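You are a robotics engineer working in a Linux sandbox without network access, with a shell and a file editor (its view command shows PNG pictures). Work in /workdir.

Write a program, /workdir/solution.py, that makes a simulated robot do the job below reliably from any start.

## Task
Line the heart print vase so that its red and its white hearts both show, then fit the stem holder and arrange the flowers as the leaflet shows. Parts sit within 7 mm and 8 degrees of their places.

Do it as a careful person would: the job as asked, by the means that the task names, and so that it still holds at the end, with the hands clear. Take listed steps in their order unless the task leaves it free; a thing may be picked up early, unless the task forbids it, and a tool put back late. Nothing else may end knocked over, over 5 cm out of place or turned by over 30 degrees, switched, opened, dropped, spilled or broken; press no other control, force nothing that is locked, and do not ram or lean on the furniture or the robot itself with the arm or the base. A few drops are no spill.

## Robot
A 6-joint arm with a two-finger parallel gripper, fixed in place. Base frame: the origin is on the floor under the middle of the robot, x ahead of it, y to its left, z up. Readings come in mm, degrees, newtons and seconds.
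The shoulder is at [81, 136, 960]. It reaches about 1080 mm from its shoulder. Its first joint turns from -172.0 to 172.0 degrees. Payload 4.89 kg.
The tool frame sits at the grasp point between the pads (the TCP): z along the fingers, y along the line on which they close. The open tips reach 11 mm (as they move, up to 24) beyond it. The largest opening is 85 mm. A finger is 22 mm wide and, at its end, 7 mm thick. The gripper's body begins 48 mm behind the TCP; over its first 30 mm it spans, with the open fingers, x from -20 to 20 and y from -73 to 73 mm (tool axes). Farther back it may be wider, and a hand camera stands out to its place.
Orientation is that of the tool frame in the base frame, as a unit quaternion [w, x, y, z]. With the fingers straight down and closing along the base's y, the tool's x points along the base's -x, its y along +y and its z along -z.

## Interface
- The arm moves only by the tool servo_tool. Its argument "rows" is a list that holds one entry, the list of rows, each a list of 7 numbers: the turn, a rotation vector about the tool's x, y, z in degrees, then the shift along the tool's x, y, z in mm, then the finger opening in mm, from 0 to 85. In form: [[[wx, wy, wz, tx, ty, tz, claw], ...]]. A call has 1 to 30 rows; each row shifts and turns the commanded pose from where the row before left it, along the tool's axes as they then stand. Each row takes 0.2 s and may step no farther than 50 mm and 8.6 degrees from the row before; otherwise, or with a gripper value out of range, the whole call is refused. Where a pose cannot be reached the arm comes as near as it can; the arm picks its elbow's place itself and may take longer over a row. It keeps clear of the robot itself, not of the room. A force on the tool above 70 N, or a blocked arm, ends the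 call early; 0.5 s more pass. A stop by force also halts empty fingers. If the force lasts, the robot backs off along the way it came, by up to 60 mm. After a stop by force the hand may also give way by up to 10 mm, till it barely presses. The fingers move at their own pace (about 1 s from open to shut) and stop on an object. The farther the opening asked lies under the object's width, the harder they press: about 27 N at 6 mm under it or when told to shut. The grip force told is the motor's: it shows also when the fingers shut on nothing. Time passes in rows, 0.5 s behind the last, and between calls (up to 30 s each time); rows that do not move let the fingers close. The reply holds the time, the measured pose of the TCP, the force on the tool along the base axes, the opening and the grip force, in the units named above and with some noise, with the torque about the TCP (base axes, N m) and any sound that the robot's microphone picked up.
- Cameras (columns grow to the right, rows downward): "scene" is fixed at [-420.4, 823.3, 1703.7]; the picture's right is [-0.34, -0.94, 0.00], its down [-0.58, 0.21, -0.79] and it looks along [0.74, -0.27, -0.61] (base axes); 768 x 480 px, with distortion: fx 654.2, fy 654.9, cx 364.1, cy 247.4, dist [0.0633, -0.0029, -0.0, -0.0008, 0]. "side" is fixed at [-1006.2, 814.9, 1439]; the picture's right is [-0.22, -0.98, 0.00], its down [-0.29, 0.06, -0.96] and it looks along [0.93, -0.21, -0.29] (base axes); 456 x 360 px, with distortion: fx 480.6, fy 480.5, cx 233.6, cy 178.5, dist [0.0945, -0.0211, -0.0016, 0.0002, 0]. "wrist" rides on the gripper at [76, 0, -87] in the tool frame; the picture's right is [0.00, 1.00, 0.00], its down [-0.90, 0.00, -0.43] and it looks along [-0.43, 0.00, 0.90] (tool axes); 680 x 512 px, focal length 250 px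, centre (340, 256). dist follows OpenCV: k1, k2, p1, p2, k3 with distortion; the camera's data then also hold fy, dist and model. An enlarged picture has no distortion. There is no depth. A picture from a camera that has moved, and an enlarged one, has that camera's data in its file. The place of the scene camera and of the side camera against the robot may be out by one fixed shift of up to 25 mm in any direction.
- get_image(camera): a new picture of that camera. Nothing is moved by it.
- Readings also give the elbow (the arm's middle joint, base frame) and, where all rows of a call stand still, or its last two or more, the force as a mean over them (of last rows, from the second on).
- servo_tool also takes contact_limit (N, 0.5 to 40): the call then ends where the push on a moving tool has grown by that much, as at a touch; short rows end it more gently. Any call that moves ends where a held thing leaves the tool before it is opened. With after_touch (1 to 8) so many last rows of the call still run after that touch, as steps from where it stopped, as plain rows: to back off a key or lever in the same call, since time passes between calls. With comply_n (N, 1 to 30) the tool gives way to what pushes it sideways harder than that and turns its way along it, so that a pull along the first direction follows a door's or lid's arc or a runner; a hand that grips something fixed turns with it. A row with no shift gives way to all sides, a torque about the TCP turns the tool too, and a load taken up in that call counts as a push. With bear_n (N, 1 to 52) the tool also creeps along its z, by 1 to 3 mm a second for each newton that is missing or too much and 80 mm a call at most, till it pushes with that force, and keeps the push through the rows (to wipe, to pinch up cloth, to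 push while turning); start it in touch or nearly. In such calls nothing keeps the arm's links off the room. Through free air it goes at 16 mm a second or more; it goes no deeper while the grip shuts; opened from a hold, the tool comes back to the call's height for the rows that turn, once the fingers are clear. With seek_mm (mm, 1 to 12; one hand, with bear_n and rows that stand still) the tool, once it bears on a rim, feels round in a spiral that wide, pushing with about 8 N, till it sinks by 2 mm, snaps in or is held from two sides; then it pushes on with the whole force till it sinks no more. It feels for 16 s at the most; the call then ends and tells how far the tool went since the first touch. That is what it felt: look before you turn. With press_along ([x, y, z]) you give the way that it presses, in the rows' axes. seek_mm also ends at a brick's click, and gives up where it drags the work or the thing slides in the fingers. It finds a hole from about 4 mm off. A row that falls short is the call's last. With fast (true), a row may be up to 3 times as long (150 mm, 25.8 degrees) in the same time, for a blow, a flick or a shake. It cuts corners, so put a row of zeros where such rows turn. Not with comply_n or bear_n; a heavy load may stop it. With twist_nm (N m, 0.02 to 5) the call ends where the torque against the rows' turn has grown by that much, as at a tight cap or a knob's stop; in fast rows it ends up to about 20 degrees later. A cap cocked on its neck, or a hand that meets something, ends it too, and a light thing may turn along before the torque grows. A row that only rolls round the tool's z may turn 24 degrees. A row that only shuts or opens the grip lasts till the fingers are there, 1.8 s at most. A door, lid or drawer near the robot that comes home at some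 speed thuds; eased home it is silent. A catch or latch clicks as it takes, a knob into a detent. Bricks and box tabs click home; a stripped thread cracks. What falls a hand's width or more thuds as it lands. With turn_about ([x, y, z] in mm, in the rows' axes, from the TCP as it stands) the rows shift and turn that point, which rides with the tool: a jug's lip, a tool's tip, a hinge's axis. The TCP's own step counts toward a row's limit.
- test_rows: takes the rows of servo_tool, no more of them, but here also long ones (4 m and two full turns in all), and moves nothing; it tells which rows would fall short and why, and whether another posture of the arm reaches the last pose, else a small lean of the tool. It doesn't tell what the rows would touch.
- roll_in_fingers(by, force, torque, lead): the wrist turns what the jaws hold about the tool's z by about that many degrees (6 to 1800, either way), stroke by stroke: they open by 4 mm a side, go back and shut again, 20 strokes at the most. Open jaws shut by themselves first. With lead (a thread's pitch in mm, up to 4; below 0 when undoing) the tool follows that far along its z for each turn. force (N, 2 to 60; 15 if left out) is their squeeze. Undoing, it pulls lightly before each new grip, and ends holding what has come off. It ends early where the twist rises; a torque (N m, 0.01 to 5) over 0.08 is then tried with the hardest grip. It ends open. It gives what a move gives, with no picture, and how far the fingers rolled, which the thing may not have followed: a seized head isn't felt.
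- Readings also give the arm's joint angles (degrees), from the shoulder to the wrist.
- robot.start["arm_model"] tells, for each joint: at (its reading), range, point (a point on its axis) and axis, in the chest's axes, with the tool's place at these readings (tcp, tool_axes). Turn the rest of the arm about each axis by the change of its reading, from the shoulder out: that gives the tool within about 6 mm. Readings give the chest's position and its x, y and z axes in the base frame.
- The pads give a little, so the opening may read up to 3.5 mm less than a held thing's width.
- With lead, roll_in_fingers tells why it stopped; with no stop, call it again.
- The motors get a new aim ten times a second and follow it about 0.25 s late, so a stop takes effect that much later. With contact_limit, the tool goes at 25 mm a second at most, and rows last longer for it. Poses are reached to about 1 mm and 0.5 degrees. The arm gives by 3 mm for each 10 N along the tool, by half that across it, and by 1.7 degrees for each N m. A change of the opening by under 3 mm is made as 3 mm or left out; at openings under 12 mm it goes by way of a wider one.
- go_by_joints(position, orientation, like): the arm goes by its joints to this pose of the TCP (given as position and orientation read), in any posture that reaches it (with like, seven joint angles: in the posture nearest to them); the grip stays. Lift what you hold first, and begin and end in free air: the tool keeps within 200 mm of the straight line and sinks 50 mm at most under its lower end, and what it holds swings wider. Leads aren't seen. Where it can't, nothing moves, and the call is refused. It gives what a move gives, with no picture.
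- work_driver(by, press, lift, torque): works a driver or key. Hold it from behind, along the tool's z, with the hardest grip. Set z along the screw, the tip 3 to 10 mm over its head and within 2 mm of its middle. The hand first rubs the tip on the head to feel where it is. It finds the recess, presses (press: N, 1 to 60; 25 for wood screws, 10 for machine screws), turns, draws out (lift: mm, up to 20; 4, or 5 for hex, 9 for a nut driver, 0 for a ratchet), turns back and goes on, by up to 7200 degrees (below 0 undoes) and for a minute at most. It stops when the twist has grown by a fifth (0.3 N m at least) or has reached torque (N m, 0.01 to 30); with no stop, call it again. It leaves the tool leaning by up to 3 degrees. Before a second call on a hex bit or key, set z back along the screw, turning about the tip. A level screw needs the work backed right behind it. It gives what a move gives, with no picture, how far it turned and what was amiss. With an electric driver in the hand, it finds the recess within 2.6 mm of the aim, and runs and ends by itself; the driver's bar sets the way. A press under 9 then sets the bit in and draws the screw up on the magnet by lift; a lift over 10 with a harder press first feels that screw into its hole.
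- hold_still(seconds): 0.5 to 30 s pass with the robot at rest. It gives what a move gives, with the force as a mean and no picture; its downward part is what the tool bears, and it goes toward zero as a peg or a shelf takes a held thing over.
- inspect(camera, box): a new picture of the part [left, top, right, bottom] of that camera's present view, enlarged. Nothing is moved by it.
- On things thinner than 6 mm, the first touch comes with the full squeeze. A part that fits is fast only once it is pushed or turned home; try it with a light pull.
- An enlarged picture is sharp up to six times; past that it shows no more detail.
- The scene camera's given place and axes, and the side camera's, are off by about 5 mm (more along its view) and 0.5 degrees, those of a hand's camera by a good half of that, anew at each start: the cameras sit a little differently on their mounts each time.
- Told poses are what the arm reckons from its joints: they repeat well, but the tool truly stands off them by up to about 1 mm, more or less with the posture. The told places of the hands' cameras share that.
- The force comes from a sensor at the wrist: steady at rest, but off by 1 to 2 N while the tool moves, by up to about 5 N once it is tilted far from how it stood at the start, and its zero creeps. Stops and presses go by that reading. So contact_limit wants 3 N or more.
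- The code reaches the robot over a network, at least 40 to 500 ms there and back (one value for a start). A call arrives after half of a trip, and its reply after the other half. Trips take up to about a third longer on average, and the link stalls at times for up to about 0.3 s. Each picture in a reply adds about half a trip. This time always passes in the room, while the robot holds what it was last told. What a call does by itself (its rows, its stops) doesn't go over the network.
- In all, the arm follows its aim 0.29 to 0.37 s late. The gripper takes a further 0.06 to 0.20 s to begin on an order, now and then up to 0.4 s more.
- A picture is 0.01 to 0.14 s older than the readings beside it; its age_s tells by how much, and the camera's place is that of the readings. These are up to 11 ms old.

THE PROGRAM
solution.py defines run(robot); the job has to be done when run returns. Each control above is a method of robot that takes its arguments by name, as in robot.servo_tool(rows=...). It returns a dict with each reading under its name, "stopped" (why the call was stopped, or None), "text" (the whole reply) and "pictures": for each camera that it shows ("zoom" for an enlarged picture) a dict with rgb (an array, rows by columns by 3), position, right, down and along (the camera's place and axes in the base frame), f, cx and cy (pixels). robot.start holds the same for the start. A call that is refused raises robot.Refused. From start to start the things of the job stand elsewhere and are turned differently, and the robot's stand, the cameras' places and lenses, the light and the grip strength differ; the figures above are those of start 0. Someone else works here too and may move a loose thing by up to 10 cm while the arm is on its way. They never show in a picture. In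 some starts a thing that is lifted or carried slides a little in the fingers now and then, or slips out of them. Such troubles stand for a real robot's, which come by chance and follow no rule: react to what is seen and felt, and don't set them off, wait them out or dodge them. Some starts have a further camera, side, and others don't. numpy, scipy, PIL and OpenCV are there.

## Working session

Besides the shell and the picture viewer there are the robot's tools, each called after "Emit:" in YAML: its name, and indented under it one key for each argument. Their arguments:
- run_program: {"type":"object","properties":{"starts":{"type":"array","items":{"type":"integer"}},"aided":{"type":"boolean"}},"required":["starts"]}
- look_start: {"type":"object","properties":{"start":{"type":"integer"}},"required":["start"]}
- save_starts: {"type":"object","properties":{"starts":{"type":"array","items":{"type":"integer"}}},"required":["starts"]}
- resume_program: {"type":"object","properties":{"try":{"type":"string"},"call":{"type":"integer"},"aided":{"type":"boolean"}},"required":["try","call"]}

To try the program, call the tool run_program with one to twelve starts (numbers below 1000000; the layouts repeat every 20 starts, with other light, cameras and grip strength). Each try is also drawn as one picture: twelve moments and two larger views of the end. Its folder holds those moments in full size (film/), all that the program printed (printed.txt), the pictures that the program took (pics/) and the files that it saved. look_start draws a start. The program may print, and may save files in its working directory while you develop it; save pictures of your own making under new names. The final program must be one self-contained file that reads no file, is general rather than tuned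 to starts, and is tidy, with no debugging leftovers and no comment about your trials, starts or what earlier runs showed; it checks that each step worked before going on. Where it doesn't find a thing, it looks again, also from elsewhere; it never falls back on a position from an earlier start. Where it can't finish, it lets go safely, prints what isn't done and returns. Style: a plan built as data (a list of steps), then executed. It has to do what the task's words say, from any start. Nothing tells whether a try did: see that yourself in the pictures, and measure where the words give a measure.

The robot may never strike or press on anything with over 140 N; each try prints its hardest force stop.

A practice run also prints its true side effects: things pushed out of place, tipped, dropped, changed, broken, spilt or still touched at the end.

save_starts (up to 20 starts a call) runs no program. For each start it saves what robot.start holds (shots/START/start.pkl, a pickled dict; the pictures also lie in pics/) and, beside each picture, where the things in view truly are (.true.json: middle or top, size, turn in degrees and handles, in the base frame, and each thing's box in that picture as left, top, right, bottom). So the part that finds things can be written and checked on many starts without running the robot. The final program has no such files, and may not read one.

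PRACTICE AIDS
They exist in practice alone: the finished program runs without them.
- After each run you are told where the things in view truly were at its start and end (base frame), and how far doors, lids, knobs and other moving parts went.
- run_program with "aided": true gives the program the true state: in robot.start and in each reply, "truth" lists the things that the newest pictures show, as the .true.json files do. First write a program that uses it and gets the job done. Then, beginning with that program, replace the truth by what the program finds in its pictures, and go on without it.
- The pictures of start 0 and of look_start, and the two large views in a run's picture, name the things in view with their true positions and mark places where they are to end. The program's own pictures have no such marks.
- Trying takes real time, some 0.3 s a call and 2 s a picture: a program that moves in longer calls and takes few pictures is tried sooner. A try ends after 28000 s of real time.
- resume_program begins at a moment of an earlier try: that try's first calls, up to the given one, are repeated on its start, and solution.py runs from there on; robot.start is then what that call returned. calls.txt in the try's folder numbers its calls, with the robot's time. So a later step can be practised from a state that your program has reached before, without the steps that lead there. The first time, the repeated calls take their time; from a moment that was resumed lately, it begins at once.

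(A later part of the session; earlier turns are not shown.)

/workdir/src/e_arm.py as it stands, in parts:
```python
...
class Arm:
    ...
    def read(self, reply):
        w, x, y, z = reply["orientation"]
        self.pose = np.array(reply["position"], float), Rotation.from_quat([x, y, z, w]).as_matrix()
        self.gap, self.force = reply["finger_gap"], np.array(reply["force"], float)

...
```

```bash
cd /workdir && sed -n 1,360p src/f_job.py
```

```text
# ---------------------------------------------------------------- the job

@dataclass
class Part:
    """The vase, the liner or the holder: how to find it, and where it was last seen."""
    name: str
    edges: object
    guesses: object
    shape: np.ndarray
    height: float       # of its origin while it stands where it was laid out
    good: float         # the share of its edges that a true fit shows
    pose: tuple = None


@dataclass(eq=False)
class Stem:
    kind: Kind
    pose: tuple
    source: int         # the number of its hole in the block
    waiting: bool = True
    neck: float = 0.0   # the neck's shift that the camera shows at a fresh grip


@dataclass
class Hole:
    mouth: np.ndarray
    axis: np.ndarray
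    depth: float

    @classmethod
    def of(cls, holder, angle):
        """The hole at an angle from the heart's long axis; None for the middle one."""
        if angle is None:
            return cls(placed(holder, KNOB_HEIGHT * UP), holder[1][:, 2], MIDDLE_DEPTH)
        lean = np.radians(HOLE_LEAN)
        return cls(placed(holder, HOLE_RING * heading(angle)),
                   holder[1] @ (np.sin(lean) * heading(angle) + np.cos(lean) * UP), HOLE_DEPTH)

    def stem_pose(self, across, height=None):
        """A stem's pose with its tip so far above the mouth, or else fully home."""
        height = -self.depth if height is None else height
        return self.mouth + height * self.axis, frame(self.axis, across)

    def rest_pose(self, across):
        """The pose of a stem that is home and leans outwards as far as the hole lets it."""
        axis = unit(self.axis + 0.11 * self.axis * [1, 1, 0])
        return self.mouth - self.depth * axis, frame(axis, across)


def grasp_pose(stem, kind, azimuth, lean):
    axes = leaning(azimuth, lean, stem[1][:, 2])
    return placed(stem, (kind.length - kind.hold) * UP) - 12 * axes[:, 2], axes


def around(centre, radius):
    return centre + radius * np.vstack([LEVEL, -LEVEL])


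def sweep(poses, by, count=4):
    """All positions and axes that the poses pass while they shift by a vector."""
    shares = np.linspace(0, 1, count)[:, None]
    return (np.concatenate([position + shares * by for position, _ in poses]),
            np.repeat([axes for _, axes in poses], count, 0))


class Job:
    def __init__(self, robot):
        self.robot, self.arm = robot, Arm(robot)
        on_board = TABLE + BOARD_HEIGHT
        self.vase = Part("vase", vase_edges, vase_guesses, tube_balls(VASE_RADIUS, VASE_HEIGHT),
                         TABLE + VASE_HEIGHT, 0.45)
        self.liner = Part("pink liner", liner_edges, partial(rim_guesses, radius=LINER_RADIUS),
                          tube_balls(LINER_RADIUS, LINER_HEIGHT), on_board + LINER_HEIGHT, 0.45)
        self.holder = Part("stem holder", holder_edges, holder_guesses, holder_balls(),
                           on_board + HOLDER_DEPTH, 0.45)
        self.spare_liners, self.stems, self.block = [], [], None
        self.held, self.in_hand, self.lean = None, None, None

    # ---- moving about

    def obstacles(self, without=None):
        things = [t for t in (self.vase, self.liner, self.holder, *self.stems)
                  if t.pose is not None and t is not without and t is not self.held]
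        return np.vstack([balls_at(t.pose, self.shape(t)) for t in things]
                         + [balls_at(pose, self.liner.shape) for pose in self.spare_liners] + [NO_BALLS])

    @staticmethod
    def shape(thing):
        return stem_balls(thing.kind) if isinstance(thing, Stem) else thing.shape

    def held_pose(self):
        return compose(self.arm.pose, self.in_hand)

    def tool_for(self, pose):
        """The tool's pose that gives the held thing this pose."""
        return compose(pose, invert(self.in_hand))

    def hold(self, thing, pose):
        """Notes that the fingers hold a thing, and where it is."""
        self.held, self.in_hand = thing, compose(invert(self.arm.pose), pose)

    def load(self):
        return balls_at(self.in_hand, self.shape(self.held)) if self.held else NO_BALLS

    def travel(self, goal, opening=None):
        """Goes to a pose by a clear way; empty fingers take the given opening."""
        opening = None if self.held else opening
        if opening is not None and abs(opening - self.arm.opening) > 1:
            if room(*sweep([self.arm.pose], 0, 1), opening, self.obstacles())[0] > 5:
                self.arm.opening = opening
        self.arm.move(*self.arm.route(goal, self.obstacles(), self.load()))
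        if opening is not None and abs(opening - self.arm.gap) > 2:
            self.arm.grip(opening)

    def view(self, target, radius, side=0.0, tilt=20.0, distance=270.0):
        """Goes where the camera has a target in sight, as near to the wish as can be, and looks."""
        for more, less, farther in itertools.product((0, 10, 20, 30), (1, 0.5, 0), (0, 60)):
            pose = self.arm.viewpoint(target, bearing(target) + side * less, tilt + more,
                                      distance + farther + 70 * bool(self.held), 0.6 * bool(self.held))
            if (self.arm.spare_reach(*pose) > 12
                    and room(*sweep([pose], 0, 1), 85, self.obstacles(), self.load())[0] > 20):
                self.travel(pose, 85)
                return self.arm.look(around(target, radius))
        raise Trouble("there is no place to look from")

    def overview(self, attempt=0):
        """Wide pictures from high above the table; each attempt looks from other places."""
        views, middle = [], TABLE_BEARING + (0, -12, 12)[attempt % 3]
        for azimuth in middle + np.array([-18, 0, 18]):
            pose = (660 - 40 * (attempt % 3)) * heading(azimuth) + (TABLE + 400) * UP, leaning(azimuth, 15)
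            self.travel(pose, 85)
            views.append(self.arm.look(around(800 * heading(azimuth) + (TABLE + 60) * UP, 290)))
        return Grid(830 * heading(middle), 450, 2.0), views

    # ---- finding things

    def is_pink(self, views, pose):
        points = placed(pose, np.vstack([circle(18, z, 8) for z in (-20, -50, -80)]))
        shares = [likeness(v.sample(v.project(points)), "pink")[v.inside(v.project(points))]
                  for v in views]
        return np.append(np.concatenate(shares), 0).mean() > 0.5

    def looks_right(self, part, views, pose):
        if part is self.vase:
            return max(heart_print(v, pose[0][None])[0] for v in views) > 0.07
        return part is not self.liner or self.is_pink(views, pose)

    def spot(self, part, grid, views):
        """Takes the likeliest place of a part in wide pictures as its own, if there is one."""
        for guess in part.guesses(grid, views, part.height, count=8):
            if self.looks_right(part, views, guess):
                part.pose = self.like_before(part, guess)
                return

    def liners(self, grid, views):
        """The liners that stand on the board."""
        return [pose for pose in self.liner.guesses(grid, views, TABLE + BOARD_HEIGHT + LINER_HEIGHT, count=8)
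                if fit(views, liner_edges, pose, (4, 4, 4, 0.1, 0.1, 0.1))[1] > 0.55]

    def like_before(self, part, pose):
        """The holder's holes repeat every 45 degrees; this keeps each hole's name."""
        if part is self.holder and part.pose is not None:
            steps = np.round(turn_of(part.pose[1] @ pose[1].T)[2] / 45)
            return pose[0], pose[1] @ turn(45 * steps * UP)
        return pose

    def refit(self, part, views):
        """Measures a part in close pictures, and tells whether it was there."""
        guesses = part.guesses(Grid(part.pose[0], 45, 0.8), views, part.height, count=1)
        slack = (3, 3, 0.5, 0.1, 0.1, 3 if part is self.holder else 0.01)
        start = np.append(part.pose[0][:2], part.height), part.pose[1]
        fits = [fit(views, part.edges, self.like_before(part, guess), slack, (2, 1.2, 0.8))
                for guess in [start] + guesses]
        pose, quality = max(fits, key=lambda found: found[1])
        if quality < part.good or not self.looks_right(part, views, pose):
            return False
        part.pose = pose
        return True

    def find(self, part):
        """Measures a part from close by, and searches for it if it isn't where it was."""
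        for attempt in range(4):
            if attempt:
                self.spot(part, *self.overview(attempt - 1))
            target = part.pose[0] - 30 * UP * (part is not self.holder)
            if self.refit(part, [self.view(target, 70 if part is self.holder else 110)]):
                return
        raise Trouble(f"the {part.name} was not found")

    def find_stems(self):
        """Measures the block of stems from two sides, and searches for it if need be."""
        known = {stem.source: stem.kind for stem in self.stems if stem.waiting}
        for attempt in range(4):
            if attempt:
                grid, views = self.overview(attempt - 1)
                self.place_stems(*find_block(grid, views, known, self.block_yaws())[:2])
            middle = self.block[0] + 110 * UP
            views = [self.view(middle, 190, side, 30, 330) for side in (-12, 33)]
            pose, kinds, scores = find_block(Grid(middle, 240, 1.5), views, known, self.block_yaws())
            if min(scores.values()) > 0.1 and np.mean(list(scores.values())) > 0.35:
                self.place_stems(pose, kinds)
                return
        raise Trouble("the stems were not found in their block")

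    def block_yaws(self):
        return bearing(self.block[1][:, 0]) + np.array(sorted(range(-45, 46), key=abs))

    def place_stems(self, block, kinds):
        self.block = block
        if not self.stems:
            self.stems = [Stem(kind, None, hole) for hole, kind in kinds.items()]
        for stem in self.stems:
            if stem.waiting:
                stem.pose = placed(block, BLOCK_HOLES[stem.source]), block[1]

    def survey(self):
        """Finds the kit, and the camera's mounting error from four views of the holder."""
        for attempt in range(4):
            grid, views = self.overview(attempt)
            for part in (self.vase, self.liner, self.holder):
                self.spot(part, grid, views)
            if any(part.pose is None for part in (self.vase, self.liner, self.holder)):
                continue
            self.stems = []
            self.place_stems(*find_block(grid, views)[:2])
            self.spare_liners = [pose for pose in self.liners(grid, views) if not self.is_pink(views, pose)]
            close = [self.view(self.holder.pose[0], 70, side, tilt, distance) for side, tilt, distance
                     in ((-50, 15, 290), (0, 5, 260), (45, 20, 300), (-15, 38, 270))]
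            mount, pose, error = calibrate(close, self.holder.pose)
            if error < 0.3:
                self.arm.mount, self.holder.pose = mount, pose
                self.name_holes()
                return
        raise Trouble("the kit was not found")

    def name_holes(self):
        """Lets the holder's y axis point along the board, away from the robot."""
        position, axes = self.holder.pose
        away = bearing(self.liner.pose[0] - position)
        steps = np.round(wrap(away - bearing(axes[:, 1])) / 45)
        self.holder.pose = position, axes @ turn(45 * steps * UP)

    # ---- liner and holder

    def pick(self, part, below, opening, squeeze, width):
        """Takes a part from above, with the finger tips so far below its origin."""
        for _ in range(4):
            self.find(part)
            out = bearing(part.pose[0])
            obstacles = self.obstacles(without=part)

            def grasp(azimuth):
                axes = leaning(azimuth, 25)
                return part.pose[0] - below * UP - finger_reach(width) * axes[:, 2], axes

            def worth(azimuth):
                way = sweep([grasp(azimuth)], 50 * UP)
                return (min(room(*way, opening, obstacles).min(), self.arm.spare_reach(*way).min(), 25)
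                        - 0.05 * abs(azimuth - out + 10))

            azimuth = max(out + np.arange(-60, 61, 10), key=worth)
            self.travel(shifted(grasp(azimuth), 45 * UP), opening)
            if not self.refit(part, [self.arm.look(placed(part.pose, part.shape[:, :3] * 1.3))]):
                continue
            self.arm.settle(shifted(grasp(azimuth), 45 * UP))
            before = part.pose[0]
            if (self.arm.feel(-45 * UP, 4, 5)
                    or not self.refit(part, [self.arm.look(placed(part.pose, part.shape[:, :3] * 1.3))])
                    or np.linalg.norm(part.pose[0] - before) > 3.5):
                self.arm.shift(45 * UP)
                continue
            self.arm.settle(grasp(azimuth))
            self.arm.grip(squeeze)
            if abs(self.arm.gap - width) < 2.5:
                if part is self.liner:
                    part.pose = part.pose[0], frame(UP, self.arm.pose[1][:, 0])
                self.hold(part, part.pose)
                self.arm.shift(50 * UP, step=10)
                return
            self.arm.grip(opening)
            self.arm.shift(45 * UP)
        raise Trouble(f"the {part.name} could not be taken")

    def see_held_part(self, beside=np.zeros((0, 3))):
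        """Measures how the liner or the holder sits in the fingers, and gives the picture."""
        part = self.held
        pose = self.held_pose()
        view = self.arm.look(np.vstack([placed(pose, part.shape[:, :3] * 1.35), beside]))
        edges = part.edges
        if part is self.liner:
            pose = pose[0], frame(pose[1][:, 2], self.arm.pose[1][:, 0])
            edges = partial(liner_edges, width=self.arm.gap)
        fits = [fit([view], edges, pose, slack, reaches) for slack, reaches in (
            ((1, 1, 1, 1, 1, 1), (1.5, 1, 0.7)), ((4, 4, 4, 5, 5, 5), (8, 6, 4, 2.5, 1.5, 1, 0.7)))]
        pose, quality = max(fits, key=lambda found: found[1])
        if quality < 0.35:
            raise Trouble(f"the {part.name} is not seen in the fingers")
        self.hold(part, pose)
        return view

    def let_go(self, opening, away):
        self.held.pose = self.held_pose()
        self.held = None
        self.arm.grip(opening)
        self.arm.shift(away, step=15)

    def over_vase(self, height, axes):
        """Brings the held part so high over the vase's rim, and measures both in one picture."""
        for _ in range(3):
            rim = self.vase.pose[0]
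            self.travel(self.tool_for((rim + height * UP, axes)))
            rim, clearness = lip_centre(self.see_held_part(rim + circle(VASE_RADIUS + 12)), rim)
            if clearness > 0.17:
                self.vase.pose = rim, LEVEL
                return rim
            self.find(self.vase)
        raise Trouble("the vase is not seen under the hand")

    def nest(self, pose, drop, sink, play, force):
        """Lowers a round foot, `drop` below the held part's origin, by `sink` into an opening.

        At `pose` the foot is level with the opening, and in its middle as far as can be
        seen. It is set down at one spot after another, the likeliest first, till it sinks.
        """
        def hits(offset):
            return np.exp(-(np.linalg.norm((spots - offset)[..., :2], axis=-1) / play) ** 4)

        spots = Grid(np.zeros(2), 6, 0.3).points.reshape(-1, 3)
        chance, spot, slid = (4 + (spots ** 2).sum(1)) ** -3, np.zeros(3), True
        for count in range(30):
            before, foot = self.in_hand, placed(self.in_hand, -drop * UP)
            if slid:
                self.arm.settle(self.tool_for(shifted(pose, spot + 5 * UP)), foot)
            self.arm.feel(-(sink + 7) * UP, force * (1 + count / 20), 2)
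            self.see_held_part()
            slid = np.linalg.norm(placed(self.in_hand, -drop * UP) - foot) > play + 0.7
            if not slid:
                self.in_hand = before
            offset = placed(self.held_pose(), -drop * UP) - placed(pose, -drop * UP)
            if offset[2] < -0.55 * sink:
                return
            if slid:
                self.arm.shift((6 - offset[2]) * UP)
                continue
            chance *= 1 - 0.8 * hits(offset)
            spot = spots[np.argmax(hits(spots[:, None]) @ chance)]
            self.arm.move(shifted(self.arm.pose, (4 - offset[2]) * UP),
                          shifted(self.arm.pose, spot + 4 * UP - offset))
        self.arm.shift(45 * UP, step=10)
        raise Trouble(f"the {self.held.name} does not go in")

    def see_lining(self):
        """The liner's pose in the vase."""
        self.find(self.vase)
        seat = np.append(self.vase.pose[0][:2], TABLE + VASE_FLOOR + LINER_HEIGHT), LEVEL
        view = self.arm.look(around(seat[0] - 40 * UP, 90))
        pose, quality = fit([view.tinted("pink")], liner_outline, seat, (2, 2, 0.5, 0.3, 0.3, 0.01))
        if quality < 0.4:
            raise Trouble("the liner is not seen in the vase")
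        return pose
```

```bash
cd /workdir && sed -n 361,710p src/f_job.py
```

```text
    def line_vase(self):
        if not self.held:
            self.find(self.vase)
            self.pick(self.liner, 14, 85, 69, 71)
        axes = turn((bearing(self.vase.pose[0]) + 180) * UP)
        rim = self.over_vase(LINER_HEIGHT + 25, axes)
        self.nest((rim + LINER_HEIGHT * UP, axes), LINER_HEIGHT, 14, 1.4, 3)
        tips = placed(self.arm.pose, finger_reach(self.arm.gap) * UP)
        self.arm.feel((rim[2] + 7 - tips[2]) * UP, 4, 5)
        self.let_go(85, 50 * UP)
        self.liner.pose = self.see_lining()

    def fit_holder(self):
        off_centre = (self.liner.pose[0] - self.vase.pose[0]) * [1, 1, 0]
        if not self.held:
            self.pick(self.holder, 12 - KNOB_HEIGHT, 45, 14, 2 * KNOB_RADIUS)
        axes = self.best_turn(self.vase.pose[0] + FLANGE_THICK * UP)
        seat = self.over_vase(FLANGE_THICK + 55, axes) + FLANGE_THICK * UP, axes
        liner_below = VASE_HEIGHT - VASE_FLOOR - LINER_HEIGHT
        plug = HOLDER_DEPTH - FLANGE_THICK - liner_below
        self.nest(shifted(seat, off_centre / 2 + plug * UP), HOLDER_DEPTH, 11, 1.5, 4)
        for _ in range(3):
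            self.nest(shifted(seat, SHOULDER_THICK * UP), FLANGE_THICK, SHOULDER_THICK, 0.8, 8)
            self.arm.feel(-8 * UP, 14, 1.5)
            self.see_held_part()
            if placed(self.arm.pose, self.in_hand[0])[2] < seat[0][2] + 3:
                break
        else:
            self.arm.shift(45 * UP, step=10)
            raise Trouble("the holder does not go home")
        self.let_go(45, 45 * UP)
        self.holder.height = seat[0][2]
        self.find(self.holder)

    def best_turn(self, position):
        """The holder's axes on the vase: the heart as square to the robot as the hand's room allows."""
        best, most = None, -np.inf
        for yaw in bearing(position) - 90 + np.array([0, 10, 20, -10, 30]):
            holder = position, turn(yaw * UP)
            obstacles, least = balls_at(holder, self.holder.shape), 9.0
            for kind, angle in ARRANGEMENT:
                hole = Hole.of(holder, angle)
                least = min(least, self.ways_in(kind, hole, holder, obstacles)[0][0])
                obstacles = np.vstack([obstacles, balls_at(hole.stem_pose(holder[1][:, 0]), stem_balls(kind))])
            if least > most + 1:
                best, most = holder[1], least
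        return best

    # ---- stems

    def rank_grasps(self, kind, stem, azimuths, leans, lift, obstacles, sight):
        """Ways to hold a stem and draw it out along itself, as (leeway, azimuth, lean), best first."""
        choices = list(itertools.product(azimuths, leans))
        poses = [grasp_pose(stem, kind, azimuth, lean) for azimuth, lean in choices]
        way = sweep(poses, lift * stem[1][:, 2])
        leeway = np.minimum(room(*way, 2 * kind.head + 10, obstacles), 2 * self.arm.spare_reach(*way))
        leeway = leeway.reshape(len(choices), -1).min(1)
        if sight:
            tip = placed(stem, sight * UP)
            eyes = np.array([self.arm.eye_pose(shifted(pose, sight * stem[1][:, 2]))[0] for pose in poses])
            rays, others = unit(eyes - tip), obstacles[obstacles[:, 2] > tip[2] + 8]
            off = np.linalg.norm(np.cross(others[:, None, :3] - tip, rays), axis=-1) - others[:, 3:]
            leeway = np.minimum(leeway, off.min(0, initial=100) + 10)
        out = bearing(stem[0])
        return sorted(((gap, *choice) for gap, choice in zip(leeway, choices)), reverse=True,
                      key=lambda c: min(c[0], 20) - 0.1 * abs(c[2] - 33) - 0.02 * abs(c[1] - out))

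    def ways_in(self, kind, hole, holder, obstacles, leans=range(25, 56, 6)):
        across = holder[1][:, 0]
        azimuths = ([bearing(across) + 90] if kind is HEART
                    else bearing(hole.mouth) + np.arange(-100, 101, 10))
        return self.rank_grasps(kind, hole.stem_pose(across), azimuths, leans, hole.depth + 18, obstacles,
                                0 if kind is HEART else hole.depth + 8)

    def ways_out(self, stem, lean):
        out = bearing(stem.pose[0])
        azimuths = ([out + wrap(bearing(stem.pose[1][:, 1]) - out, 180)] if stem.kind is HEART
                    else out + np.arange(-60, 61, 10))
        return self.rank_grasps(stem.kind, stem.pose, azimuths, [lean], 50, self.obstacles(without=stem), 45)

    def see_standing(self, stem):
        """Measures a stem in the block, and tells whether it is there."""
        kind, sunk = stem.kind, BLOCK_HEIGHT - BLOCK_FLOOR
        top = placed(stem.pose, kind.length * UP)
        if kind is HEART:
            view = self.arm.look(around(top - 20 * UP, 45))
            pose, quality = max((fit([view], heart_edges, (stem.pose[0], stem.pose[1] @ turn(yaw * UP)),
                                     (1.5, 1.5, 0.5, 1.5, 1.5, 15), (6, 4, 2.5, 1.5, 1))
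                                 for yaw in (0, -15, 15)), key=lambda found: found[1])
            if quality > 0.7:
                stem.pose = pose
            return quality > 0.7
        foot = placed(stem.pose, sunk * UP)
        view = self.arm.look(np.vstack([around(foot, 25), around(top - 20 * UP, 20)]))
        end, head, seen = trace(view, stem.pose, kind, sunk, 7)
        found = ray_to_plane(view, end, foot, UP)
        ahead = unit((found - view.eye) * [1, 1, 0])
        found += 2.3 * ahead
        if seen < 0.7 or head_colour(view, stem.pose, kind) != kind.colour or np.linalg.norm(found - foot) > 8:
            return False
        axes = frame(head + ahead * ((found - foot) @ ahead) - found, stem.pose[1][:, 0])
        stem.pose = found - sunk * axes[:, 2], axes
        return True

    def see_neck(self, pose, kind):
        view = self.arm.look(around(placed(pose, kind.neck * UP), 28))
        return neck_shift(view, pose[0], pose[1][:, 2], kind)

    def grip_stem(self, stem, azimuth, lean):
        """Shuts the fingers, which are already about its head, on a stem; tells whether they hold it."""
        self.arm.settle(grasp_pose(stem.pose, stem.kind, azimuth, lean))
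        self.arm.grip(stem.kind.squeeze)
        if self.arm.gap > stem.kind.squeeze + 2:
            self.hold(stem, stem.pose)
            stem.neck = self.see_neck(stem.pose, stem.kind)
        return self.held is stem

    def take_stem(self, kind, angle):
        """Draws the nearest stem of a kind from the block, held as its hole calls for."""
        hole = Hole.of(self.holder.pose, angle)
        opening = 2 * kind.head + 14
        for attempt in range(4):
            if attempt or kind is HEART:
                self.find_stems()
            stem = min((s for s in self.stems if s.kind is kind and s.waiting),
                       key=lambda s: np.linalg.norm(s.pose[0]))
            outs = {}
            for way in self.ways_in(kind, hole, self.holder.pose, self.obstacles()):
                if way[2] not in outs:
                    outs[way[2]] = way, self.ways_out(stem, way[2])[0]
            _, (_, azimuth, lean) = max(outs.values(), key=lambda ways: min(ways[0][0], ways[1][0], 14))
            self.travel(shifted(grasp_pose(stem.pose, kind, azimuth, lean), 45 * UP), opening)
            if not self.see_standing(stem):
                continue
            _, azimuth, lean = self.ways_out(stem, lean)[0] if kind is HEART else (_, azimuth, lean)
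            self.arm.settle(shifted(grasp_pose(stem.pose, kind, azimuth, lean), 45 * UP))
            if self.arm.feel(-45 * UP, 4, 5) or not (kind is HEART or self.see_standing(stem)):
                self.arm.shift(45 * UP)
                continue
            if self.grip_stem(stem, azimuth, lean):
                stem.waiting, self.lean = False, lean
                self.arm.shift(52 * stem.pose[1][:, 2], step=8)
                return
            self.arm.grip(opening)
            self.arm.shift(45 * UP)
        raise Trouble(f"no {kind.name} could be taken")

    def tip_seen(self, view, swing):
        """The held stem's pose as a picture shows it, and the share of it that is seen."""
        kind, pose = self.held.kind, self.held_pose()
        end, head, seen = trace(view, pose, kind, 0, swing)
        end += 1.3 * frame(end - view.eye, pose[1][:, 2])[:, 0]
        tip = ray_to_sphere(view, end, head, kind.length - kind.hold)
        for _ in range(2):
            axis = unit(head - tip)
            head = head + axis * (neck_shift(view, tip, axis, kind) - self.held.neck)
            tip = ray_to_sphere(view, end, head, kind.length - kind.hold)
        return (tip, frame(head - tip, pose[1][:, 0])), seen

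    def see_held_stem(self, axes):
        """Measures the held stem in front of the vase, where nothing hides it, till two looks agree."""
        kind, out = self.held.kind, heading(bearing(self.holder.pose[0]))
        for side, swing in ((60, 12), (35, 35), (80, 12), (10, 12), (60, 35), (35, 12)):
            tip = self.holder.pose[0] - 150 * out + side * np.cross(UP, out) + 25 * UP
            self.travel((tip - axes @ self.in_hand[0], axes))
            pose = self.held_pose()
            view = self.arm.look(np.vstack([around(pose[0], 1.7 * swing), placed(pose, [(kind.neck + 10) * UP])]))
            found, seen = self.tip_seen(view, swing)
            if seen > 0.8:
                self.hold(self.held, found)
                if np.linalg.norm(found[0] - pose[0]) < 3:
                    return
        raise Trouble(f"the {kind.name} is not seen in the fingers")

    def over_hole(self, angle, azimuth, lean, height):
        """The tool's pose that has the held stem in line with its hole."""
        hole = Hole.of(self.holder.pose, angle)
        across = self.holder.pose[1][:, 0]
        if self.held.kind is HEART:
            held = leaning(azimuth, lean) @ self.in_hand[1][:, 0]
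            across = across * np.sign(across @ held)
        else:
            across = leaning(azimuth, lean, hole.axis) @ self.in_hand[1][:, 0]
        return self.tool_for(hole.stem_pose(across, height))

    def aim(self, angle, azimuth, lean):
        """Brings the held stem's tip just over its hole."""
        kind, doubted = self.held.kind, None
        for _ in range(5):
            self.see_held_stem(self.over_hole(angle, azimuth, lean, 14)[1])
            self.travel(self.over_hole(angle, azimuth, lean, 14))
            pose = self.held_pose()
            view = self.arm.look(np.vstack([placed(self.holder.pose, circle(FLANGE_RADIUS + 4, 0, 8)),
                                            placed(pose, [(kind.neck + 10) * UP])]))
            if not self.refit(self.holder, [view]):
                self.arm.shift(40 * pose[1][:, 2])
                self.find(self.holder)
                continue
            found, seen = self.tip_seen(view, 8) if kind is not HEART else (pose, 0)
            confirmed = doubted is not None and np.linalg.norm(doubted - self.in_hand[0]) < 2
            if seen > 0.8 and 2.5 < np.linalg.norm(found[0] - pose[0]) < 16 and not confirmed:
                doubted = self.in_hand[0]
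                continue
            self.arm.settle(self.over_hole(angle, azimuth, lean, 5), self.in_hand[0])
            return
        raise Trouble(f"the {kind.name} could not be brought over its hole")

    def push_in(self, hole):
        """Lowers the held stem till it meets something, and gives its tip's depth in the hole."""
        def depth():
            return (hole.mouth - self.held_pose()[0]) @ hole.axis

        stem = self.held
        if self.arm.feel((depth() - ENGAGED) * hole.axis, 3, 2):
            return depth()
        for force in (3, 6, 9):
            self.arm.feel((depth() - hole.depth - 10) * hole.axis, force, 3)
            slide = self.see_neck(self.held_pose(), stem.kind) - stem.neck
            self.hold(stem, shifted(self.held_pose(), slide * hole.axis))
            if not ENGAGED < depth() < hole.depth - 3:
                break
        return depth()

    def plant(self, kind, angle):
        if not self.held:
            self.take_stem(kind, angle)
        stem = self.held
        for _ in range(6):
            hole = Hole.of(self.holder.pose, angle)
            _, azimuth, lean = self.ways_in(kind, hole, self.holder.pose, self.obstacles(), [self.lean])[0]
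            self.aim(angle, azimuth, lean)
            hole = Hole.of(self.holder.pose, angle)
            depth = self.push_in(hole)
            if depth > ENGAGED + 1:
                break
            self.arm.shift((depth + 14) * hole.axis, step=10)
        else:
            raise Trouble(f"the {kind.name} does not go into its hole")
        self.let_go(2 * kind.head + 10, 45 * hole.axis)
        stem.pose = hole.rest_pose(self.holder.pose[1][:, 0])
        self.see_planted(stem)

    def see_planted(self, stem):
        kind = stem.kind
        view = self.arm.look(np.vstack([around(placed(stem.pose, (kind.length - 20) * UP), 30),
                                        around(placed(stem.pose, HOLE_DEPTH * UP), 20)]))
        if kind is HEART:
            return 0
        end, head, seen = trace(view, stem.pose, kind, HOLE_DEPTH, 4)
        return head_colour(view, stem.pose, kind), seen, neck_shift(view, stem.pose[0], stem.pose[1][:, 2], kind) - stem.neck

    def square_heart(self):
        """Turns the heart in its hole till it lies along the line of two opposite holes."""
        heart = next(stem for stem in self.stems if stem.kind is HEART)
        wanted = bearing(self.holder.pose[1][:, 0])
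        for _ in range(4):
            azimuth = wanted + 90 + wrap(bearing(heart.pose[1][:, 0]) - wanted, 180)
            self.travel(shifted(grasp_pose(heart.pose, HEART, azimuth, 31), 45 * UP), 2 * HEART.head + 10)
            if not self.see_standing(heart):
                raise Trouble("the heart is not seen in the holder")
            error = wrap(bearing(heart.pose[1][:, 0]) - wanted, 180)
            if abs(error) < 3:
                return
            self.arm.settle(shifted(grasp_pose(heart.pose, HEART, wanted + 90 + error, 31), 45 * UP))
            self.arm.feel(-45 * UP, 4, 5)
            if not self.grip_stem(heart, wanted + 90 + error, 31):
                raise Trouble("the heart could not be taken")
            self.arm.move(self.tool_for((heart.pose[0], heart.pose[1] @ turn(-error * UP))))
            self.let_go(2 * HEART.head + 10, 45 * UP)
        raise Trouble("the heart stays askew")

    def stand_clear(self):
        self.view(self.holder.pose[0] + 80 * UP, 140, 0, 35, 380)

    # ---- when something goes wrong

    def still_holds(self):
        if isinstance(self.held, Stem):
            return self.arm.gap > self.held.kind.squeeze + 1.5
        try:
            self.see_held_part()
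        except Trouble:
            return False
        return True

    def recover(self):
        """Finds out whether the fingers still hold their load, and backs off."""
        self.arm.grip(self.arm.opening)
        if self.held and not self.still_holds():
            if isinstance(self.held, Stem):
                self.held.waiting = True
            self.held = None
        if not self.held:
            self.arm.grip(self.arm.opening + 20)
        self.arm.feel(40 * UP, 6, 5)

    def put_back(self):
        """Sets a held thing down where it was taken from."""
        if self.held:
            self.travel(self.tool_for(shifted(self.held.pose, 55 * UP)))
            self.arm.feel(-60 * UP)
            self.let_go(self.arm.gap + 20, 60 * UP)


# ---------------------------------------------------------------- the plan

# The leaflet's view from above: angles run anticlockwise from the heart's long axis.
ARRANGEMENT = [(HEART, None), (WHITE_BUD, 45), (WHITE_BUD, 225), (PINK_BUD, 135), (PINK_BUD, 315),
               (ROSE, 90), (ROSE, 0), (ROSE, 180), (ROSE, 270)]

PLAN = [("find the kit", Job.survey, ()),
        ("line the vase with the pink liner", Job.line_vase, ()),
        ("fit the stem holder", Job.fit_holder, ()),
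        ("put the heart pick in the middle hole", Job.plant, ARRANGEMENT[0]),
        ("square the heart with the holes", Job.square_heart, ()),
        *((f"put a {kind.name} in the hole at {angle} degrees", Job.plant, (kind, angle))
          for kind, angle in ARRANGEMENT[1:]),
        ("take the hand clear", Job.stand_clear, ())]


def carry_out(job, name, action, arguments):
    """Tries one step up to four times, and tells whether it worked."""
    for _ in range(4):
        try:
            action(job, *arguments)
            return True
        except (Trouble, job.robot.Refused) as trouble:
            print(f"Trying to {name}: {trouble}.")
        with contextlib.suppress(Trouble, job.robot.Refused):
            job.recover()
    return False


def run(robot):
    job = Job(robot)
    for number, step in enumerate(PLAN):
        if not carry_out(job, *step):
            with contextlib.suppress(Trouble, robot.Refused):
                job.put_back()
            print("Not done:", "; ".join(name for name, _, _ in PLAN[number:]))
            return
    print("All done.")
```

View /workdir/start0/pics/000_scene.png

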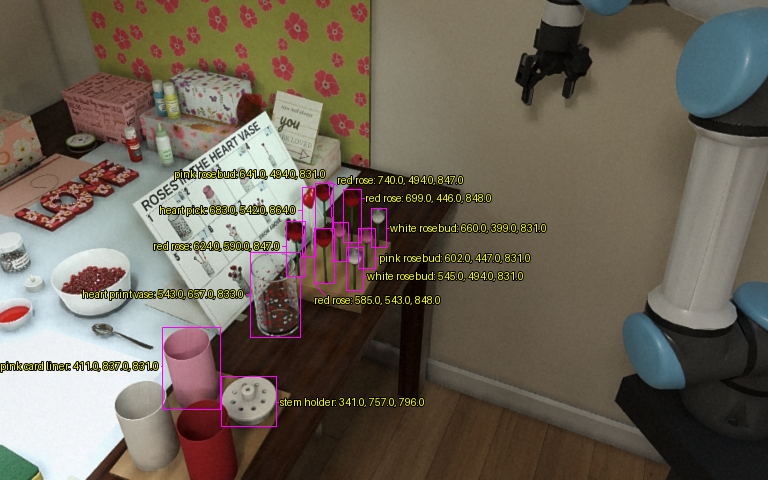

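```bash
cd /workdir && cat dev/dbg.py && cat dev/summ.py && cat resume.sh && cat dev/fake.py && ls dev runs | tr '\n' ' '
```

```text
# ================= development wrapper (not part of the final program)
import pickle as _pk, sys as _sys, time as _time, traceback as _tb
np.set_printoptions(precision=1, suppress=True, linewidth=200)
_LOG=open('log.txt','w'); _N=[0]; _TRUTH=[None]; _ALL=[]
def _log(*a): print(*a,file=_LOG,flush=True)
def _caller():
    f=_sys._getframe(2); out=[]
    while f:
        n=f.f_code.co_name
        if not n.startswith('_') and n not in('run','<module>','send','move','shift','<listcomp>','w') and 'self' in f.f_locals: out.append(n)
        f=f.f_back
    return '<'.join(out[:3])
class _Robot:
    def __init__(s,r): s.r=r; s.start=r.start; s.Refused=r.Refused
    def __getattr__(s,n):
        def w(**k):
            _N[0]+=1; l=getattr(s.r,n)(**k)
            if 'truth' in l and l['truth']:
                _TRUTH[0]=l['truth']; _ALL.append((_N[0],l['truth'])); _pk.dump(_ALL,open('truths.pkl','wb'))
            if 'position' in l:
                _log(f"{_N[0]:3d} {l['clock']:6.1f} {_caller():34s}",len(k['rows'][0]) if 'rows' in k else n,np.array(l['position']),'F',np.array(l['force']),'g',l['finger_gap'],l['finger_force'],(l['stopped'] or '')[:70],l.get('sound','') or '',*[x for x in l if x.startswith('out of')])
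            else: _log(f"{_N[0]:3d}        {_caller():34s}",n,k.get('box',''))
            return l
        return w
def _true(name,near=None):
    ts=[t for t in (_TRUTH[0] or []) if name in t['name'] and 'centre' in t]
    if near is not None: ts=sorted(ts,key=lambda t:np.linalg.norm(np.array(t['centre'])-near))[:1]
    return [(t['centre'],t['yaw'],t['tilt'],t['foot_top_z']) for t in ts]
def _wrap(owner,name,show):
    old=owner[name] if isinstance(owner,dict) else getattr(owner,name)
    def w(*a,**k):
        t=_time.process_time(); r=old(*a,**k); t=_time.process_time()-t
        _log('       >',name,show(r,*a),f'({t:.1f}s)' if t>.5 else ''); return r
    if isinstance(owner,dict): owner[name]=w
    else: setattr(owner,name,w)
_G=globals()
_wrap(_G,'fit',lambda r,v,m,p,*a:f'{getattr(m,"func",m).__name__} {r[0][0]} d{r[0][0]-p[0]} turn{turn_of(r[0][1]@p[1].T)} q={r[1]:.2f}')
_wrap(_G,'trace',lambda r,v,s,k,e,sw:f'{k.name} end{s[1].T@(r[0]-s[0])} head{s[1].T@(r[1]-s[0])} seen={r[2]:.2f}')
_wrap(_G,'calibrate',lambda r,*a:f'mount {r[0][0]} {turn_of(r[0][1])} holder {r[1][0]} err {r[2]:.2f}')
_wrap(_G,'find_block',lambda r,*a:f"{r[0][0]} yaw {bearing(r[0][1][:,0]):.0f} {' '.join(f'{k.name[0]}{r[2][h]:.2f}' for h,k in r[1].items())}")
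_wrap(Arm,'route',lambda r,*a:' '.join(str(p[0].round()) for p in r))
_wrap(Job,'best_turn',lambda r,*a:f'yaw {bearing(r[:,0]):.0f}')
def _held(r,j,*a):
    p=compose(j.arm.pose,j.in_hand); k=getattr(j.held,'kind',None)
    mid=placed(p,k.length/2*UP) if k else p[0]
    return f'in hand {j.in_hand[0]} axis {j.in_hand[1][:,2]*57.3} | at {p[0]} mid {mid} true {_true(k.name if k else j.held.name.split()[-1],mid)}'
_wrap(_G,'neck_shift',lambda r,*a:f'{r:.1f}'); _wrap(Job,'tip_seen',lambda r,j,*a:f'{r[0][0]-placed(j.arm.pose,j.in_hand[0])}'); _wrap(_G,'heart_print',lambda r,*a:f'{r.max():.2f}'); _wrap(Job,'see_held_stem',_held); _wrap(Job,'see_held_part',_held)
_wrap(_G,'lip_centre',lambda r,v,p:f'{r[0]} d{r[0]-p} {r[1]:.2f}'); _wrap(Job,'push_in',lambda r,*a:f'depth {r:.1f}')
_wrap(Job,'nest',lambda r,j,p,*a:f'in at {placed(j.arm.pose,j.in_hand[0])-p[0]}')
_wrap(Job,'take_stem',lambda r,j,k,a:f'{k.name} {a} lean {j.lean}'); _wrap(Job,'see_planted',lambda r,*a:f'{r}'); _wrap(Job,'still_holds',lambda r,*a:f'{r}')
_T0=_time.time()
def _state(j):
    d={k:v for k,v in j.__dict__.items() if k not in('robot','arm')}
    def enc(v):
        if isinstance(v,Part): return ('part',v.name,{k:x for k,x in v.__dict__.items() if k not in('edges','guesses')})
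        if isinstance(v,Stem): return ('stem',v.kind.name,{k:x for k,x in v.__dict__.items() if k!='kind'})
        if isinstance(v,list): return ('list',[enc(x) for x in v])
        return ('raw',v)
    return {k:enc(v) for k,v in d.items()},j.arm.mount,j.arm.opening
def _restore(j,st):
    def dec(e,old=None):
        if e[0]=='part': old.__dict__.update(e[2]); return old
        if e[0]=='stem': x=Stem({k.name:k for k in BUNCH}[e[1]],None); x.__dict__.update(e[2]); return x
        if e[0]=='list': return [dec(x) for x in e[1]]
        return e[1]
    for k,e in st[0].items(): setattr(j,k,dec(e,getattr(j,k,None)))
    j.arm.mount,j.arm.opening=st[1:]
_RESUME=[None]
def _step(i,f):
    def w(j,*a):
        if _RESUME[0] is not None: _restore(j,_pk.loads(_RESUME[0])); _RESUME[0]=None
        if j.held is None: _pk.dump(_state(j),open(f'state{i}.pkl','wb'))
        _log(f'=== step {i} {f.__name__} {[getattr(x,"name",x) for x in a]} after call {_N[0]} wall {_time.time()-_T0:.0f}s cpu {_time.process_time():.0f}s')
        try: return f(j,*a)
        except Exception as e: _log('!!!',repr(e)); raise
    return w
PLAN=[(n,_step(i,f),a) for i,(n,f,a) in enumerate(PLAN)]
_run=run
def run(robot):
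    try: _run(_Robot(robot))
    except Exception: print(_tb.format_exc()[-1500:])
import sys,glob,re,pickle,os,numpy as np
np.set_printoptions(precision=1,suppress=True)
V=lambda s:np.array(re.split('[ ,]+',s.strip()),float)
for d in sorted(glob.glob(f'runs/{sys.argv[1]}*')):
    if not os.path.exists(d+'/log.txt'): continue
    L=open(d+'/log.txt').read().split('\n'); out=[]; n=0; looks=0
    for i,l in enumerate(L):
        if l.startswith('=== step'): out.append('|'+l.split()[2]); looks=0
        elif 'feel<nest' in l: n+=1
        elif '> nest' in l: v=V(re.search(r'\[(.*?)\]',l).group(1)); out.append(f'n{n}({v[0]:.1f},{v[1]:.1f})'); n=0
        elif '> lip_centre' in l: out.append('lip'+l.split()[-1] if not l.endswith('s) ') else 'lip'+l.split()[-2])
        elif '> push_in' in l: out.append('d'+l.split()[3].split('.')[0])
        elif '> tip_seen' in l:
            e=np.linalg.norm(V(re.search(r'\[(.*?)\]',l).group(1))); k=max(j for j in range(i) if 'seen=' in L[j]); free='see_held_stem' in L[k-1]; s=float(L[k].split('seen=')[1][:4])
            if e>2.5 or s<.8: out.append(f"{'F' if free else 'H'}{e:.0f}{'?' if s<.8 else ''}")
        elif '> find_block' in l: out.append('B')
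        elif 'look<overview' in l: out.append('o')
        elif 'grip<grip_stem<sq' in l: out.append('REGRIP')
        elif l.startswith('!!!'): out.append(l)
        elif 'thud' in l: out.append('THUD')
        elif 'left the tool' in l and 'grip<pick' not in l: out.append('LEFT')
    print(d[5:],' '.join(out))
    if os.path.exists(d+'/truths.pkl'):
        T=pickle.load(open(d+'/truths.pkl','rb')); last={}; G=[int(l.split()[0]) for l in L if 'grip<pick' in l] or [999]
        for c,t in T:
            for x in t:
                if (x['name']=='pink card liner' and c<G[0]) or (x['name']=='stem holder' and c<G[-1]) or x['name'] in('heart print vase','red card liner','white card liner') or 'block' in x['name'] or 'board' in x['name']:
                    p=np.array(x['centre']); 
                    if x['name'] in last and np.linalg.norm(p-last[x['name']])>4: print('    moved',c,x['name'],p-last[x['name']])
                    last[x['name']]=p
#!/bin/bash
# resume.sh RUN STEP : builds a dev solution that goes on from that step
cd /workdir
python3 - "$@" <<'P'
import sys,glob
d=glob.glob(f'runs/{sys.argv[1]}*')[0]; k=int(sys.argv[2])
open('dev/res.py','w').write(f"_RESUME[0]={open(f'{d}/state{k}.pkl','rb').read()!r}\nPLAN=PLAN[{k}:]\n")
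print(d,[l for l in open(d+'/log.txt') if l.startswith(f'=== step {k} ')][0])
P
./build.sh dbg res
import sys; sys.path.insert(0,'dev')
from ld import *
src(globals(),'src/*.py')
class Fake:
    def __init__(s,n=0): s.start=pickle.load(open(f'shots/{n}/start.pkl','rb'))
    def get_image(s,camera): return s.start
dev: dbg.py e1.py e2.py e3.py e4.py fake.py kin.py ld.py lib0.py mont.py plan_test.py res.py src_020 src_032 study.py summ.py t1.py t10.py t11.py t12.py t13.py t14.py t15.py t16.py t17.py t18.py t19.py t2.py t20.py t21.py t22.py t23.py t24.py t25.py t3.py t4.py t5.py t6.py t7.py t8.py t9.py x1.py x2.py x3.py x4.py  runs: 002_start8 003_start8 004_start8 005_start8 006_start8 007_start8 008_start8 009_start8 010_start8 011_start20 011_start21 011_start22 011_start23 011_start24 011_start25 011_start26 011_start27 013_start20 013_start22 013_start23 013_start26 013_start29 013_start30 013_start33 013_start37 014_start8 015_start8 016_start8 017_start8 018_start0 018_start1 018_start2 018_start3 018_start4 018_start5 019_start2 020_start10 020_start3 020_start4 020_start6 020_start7 020_start9 021_start9 022_start9 023_start9 024_start9 025_start9 026_start9 027_start9 028_start9 029_start9 030_start11 030_start12 030_start13 030_start14 030_start15 030_start16 030_start17 030_start18 031_start13 032_start19 032_start40 032_start41 032_start42 032_start43 032_start44 032_start45 032_start46 032_start47 032_start48 032_start49 032_start50 033_start43 033_start46 033_start47 033_start49 033_start51 033_start52 033_start53 033_start54 033_start55 033_start56 033_start57 033_start58 034_start43 035_start43 036_start43 
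```

```bash
cd /workdir && cat dev/t23.py | head -40; cat > dev/t26.py <<'E'
import sys,glob,re,numpy as np,collections
np.set_printoptions(precision=1,suppress=True)
V=lambda s:np.array(re.split('[ ,]+',s.strip()),float)
R=collections.defaultdict(list)
for d in sorted(sum([glob.glob(f'runs/{a}*') for a in sys.argv[1:]],[])):
    L=open(d+'/log.txt').read().split('\n'); step=None; first=None
    for i,l in enumerate(L):
        if l.startswith('=== step'): step=int(l.split()[2]); first=True
        elif '> tip_seen' in l:
            e=V(re.search(r'\[(.*?)\]',l).group(1)); k=max(j for j in range(i) if 'seen=' in L[j]); free='see_held_stem' in L[k-1]; s=float(L[k].split('seen=')[1][:4])
            R[step,free,first if free else False].append((np.linalg.norm(e),np.linalg.norm(e[:2]),s)); first=False
for k in sorted(R):
    a=np.array(R[k]); ok=a[:,2]>.8
    print(k,len(a),'seen',ok.mean().round(2),'xy err pct50/80/95',np.percentile(a[ok,1],[50,80,95]) if ok.any() else '')
E
python3 dev/t26.py 032 033 030
```

```text
import sys,glob,re,numpy as np
np.set_printoptions(precision=1,suppress=True)
V=lambda s:np.array(re.split('[ ,]+',s.strip()),float)
R={}
for d in sorted(glob.glob(f'runs/{sys.argv[1]}*')):
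    L=open(d+'/log.txt').read().split('\n'); out=[]
    for i,l in enumerate(L):
        if '> see_held_stem' in l and 'true [(' in l:
            mid=V(re.search(r'mid \[(.*?)\]',l).group(1)); t=V(re.search(r'true \[\(\[(.*?)\]',l).group(1))
            k=[x for x in L[:i] if '> trace' in x][-1].split()[2][0]; ns=sum(float(x.split()[2]) for x in L[i-4:i] if 'neck_shift' in x)
            out.append(f'{k}{(mid-t)[2]:+.1f}/{ns:+.0f}'); R.setdefault(k,[]).append(mid-t)
    print(d[9:],*out)
for k,a in R.items(): print(k,np.median(a,0),np.std(a,0))
(3, True, False) 38 seen 1.0 xy err pct50/80/95 [0.6 1.6 2.9]
(3, True, True) 32 seen 1.0 xy err pct50/80/95 [1.7 3.5 5.8]
(5, False, False) 26 seen 1.0 xy err pct50/80/95 [0.7 1.  1.3]
(5, True, False) 3 seen 1.0 xy err pct50/80/95 [0.6 0.6 0.6]
(5, True, True) 26 seen 1.0 xy err pct50/80/95 [1.5 2.3 3.8]
(6, False, False) 26 seen 1.0 xy err pct50/80/95 [0.4 0.7 1. ]
(6, True, False) 2 seen 1.0 xy err pct50/80/95 [0.5 0.6 0.6]
(6, True, True) 26 seen 1.0 xy err pct50/80/95 [1.4 1.8 3. ]
(7, False, False) 26 seen 1.0 xy err pct50/80/95 [0.8 1.  1.3]
(7, True, False) 2 seen 1.0 xy err pct50/80/95 [0.4 0.4 0.4]
(7, True, True) 26 seen 1.0 xy err pct50/80/95 [1.4 1.9 3.9]
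(8, False, False) 26 seen 1.0 xy err pct50/80/95 [0.6 0.9 1.3]
(8, True, False) 4 seen 1.0 xy err pct50/80/95 [0.5 0.7 0.7]
(8, True, True) 26 seen 1.0 xy err pct50/80/95 [1.4 2.  3.7]
(9, False, False) 32 seen 0.81 xy err pct50/80/95 [ 7.6 51.4 69.7]
(9, True, False) 8 seen 1.0 xy err pct50/80/95 [0.8 3.  7. ]
(9, True, True) 26 seen 1.0 xy err pct50/80/95 [0.6 0.9 1.3]
(10, False, False) 28 seen 1.0 xy err pct50/80/95 [0.8 1.5 3.5]
(10, True, False) 8 seen 1.0 xy err pct50/80/95 [0.6 2.8 6.4]
(10, True, True) 26 seen 1.0 xy err pct50/80/95 [1.8 2.4 4.1]
(11, False, False) 30 seen 1.0 xy err pct50/80/95 [1.2 2.  4.6]
(11, True, False) 9 seen 1.0 xy err pct50/80/95 [1.7 6.4 7.9]
(11, True, True) 26 seen 1.0 xy err pct50/80/95 [1.  1.6 2.5]
(12, False, False) 33 seen 1.0 xy err pct50/80/95 [1.7 4.5 8.2]
(12, True, False) 19 seen 1.0 xy err pct50/80/95 [0.8 2.8 5.4]
(12, True, True) 25 seen 1.0 xy err pct50/80/95 [1.4 2.4 5.4]
```

```bash
cd /workdir && for s in 49 57; do grep -n -B7 -A2 'left the tool' runs/033_start$s/log.txt | cut -c1-170 | tail -12; echo; done; grep -n -B12 -A1 'left the tool' runs/033_start43/log.txt | cut -c1-170 | tail -15
```

```text
122- 53   73.8 grip<recover                       3 [386.6 711.7 936.7] F [ 0.9 -0.8  1.2] g 13.9 0.0  
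--
629-       > route [ 563.  519. 1140.] 
630-250  313.4 travel<aim<plant                   5 [ 563.2  518.6 1140.2] F [ 0.8 -0.8  1.8] g 46.0 26.7  
631-251        look<aim<plant                     inspect [184, 17, 534, 281]
632-       > fit holder_edges [566.6 523.8 911.1] d[0.2 0.  0.1] turn[0. 0. 1.] q=0.32 
633-       > fit holder_edges [575.5 540.8 910.9] d[-0.3  0.4 -0.1] turn[0.  0.  1.1] q=0.39 
634-252  314.5 aim<plant                          1 [ 563.1  518.8 1179.9] F [ 0.9 -0.8  1.8] g 46.0 26.6  
635-       > route [ 625.  342. 1084.] 
636:253  317.0 travel<view<find                   6 [ 625.3  341.1 1085. ] F [ 0.7 -0.6  1.6] g 43.6 0.1 stopped in row 6: the held thing left the tool; the commanded pos
637-!!! Slipped('it slipped out of the fingers')
638-254  318.4 grip<recover                       3 [ 625.3  341.1 1085. ] F [ 0.7 -0.5  1.4] g 43.6 0.1  

106-       > fit holder_edges [288.6 785.  803.6] d[ 1.   0.4 -0.4] turn[-0.1  0.   0.2] q=0.99 
107- 43   62.1 settle<pick<fit_holder             1 [283.3 776.1 877.3] F [-0.2 -0.2  0.6] g 44.7 0.1  
108- 44   65.0 feel<pick<fit_holder               10 [283.2 776.1 832.3] F [0.1 0.4 0.2] g 44.7 0.0  
109- 45        look<pick<fit_holder               inspect [247, 185, 435, 327]
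110-       > fit holder_edges [288.3 785.1 803.6] d[-0.3  0.1 -0.4] turn[ 0.  -0.1 -0. ] q=0.85 
111-       > fit holder_edges [288.3 785.1 803.6] d[ 1.5  0.3 -0.4] turn[-0.  -0.1  0.2] q=0.84 
112- 46   67.5 grip<pick<fit_holder               3 [283.2 776.  832.3] F [ 0.1 -0.1 -0.1] g 21.5 29.1  
113: 47   69.7 pick<fit_holder                    6 [283.1 776.2 882.2] F [-0.1  0.3  0.1] g 12.8 0.1 stopped in row 6: the held thing left the tool; the commanded pose i
114-!!! Slipped('it slipped out of the fingers')
115- 48   71.1 grip<recover                       3 [283.1 776.2 882.1] F [ 0.1  0.1 -0.1] g 12.8 0.1  

534-       > neck_shift -0.2 
535-242  416.4 take_stem<plant                    7 [625.7 591.6 981.1] F [-0.8 -1.   0.8] g 29.7 13.1  
536-       > take_stem red rose 180 lean 37 
537-       > route [ 533.  552. 1157.] [ 371.  643. 1095.] 
538-243  421.2 travel<see_held_stem<aim           17 [ 369.8  644.4 1094.6] F [-0.2 -1.8  2. ] g 29.7 13.1  
539-244        look<see_held_stem<aim             inspect [199, 84, 475, 291]
540-       > trace red rose end[-0.2 -0.2 -3.2] head[  0.  -0. 157.] seen=1.00 
541-       > neck_shift -0.0 
542-       > neck_shift -0.2 
543-       > tip_seen [-0.6  0.1  0. ] 
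544-       > see_held_stem in hand [ 95.1  -0.6 137.2] axis [-34.8   0.2 -45.5] | at [417.2 614.1 937.4] mid [ 397.   630.5 1017.8] true [([398.0, 630.0, 1018.0], -126.0,
545-       > route [ 448.  738. 1100.] [ 488.  741. 1083.] 
546:245  423.8 travel<aim<plant                   6 [ 431.6  717.2 1099.2] F [-0.6 -2.   1.8] g 24.0 0.1 stopped in row 4: the held thing left the tool; the commanded pos
547-!!! Slipped('it slipped out of the fingers')
```

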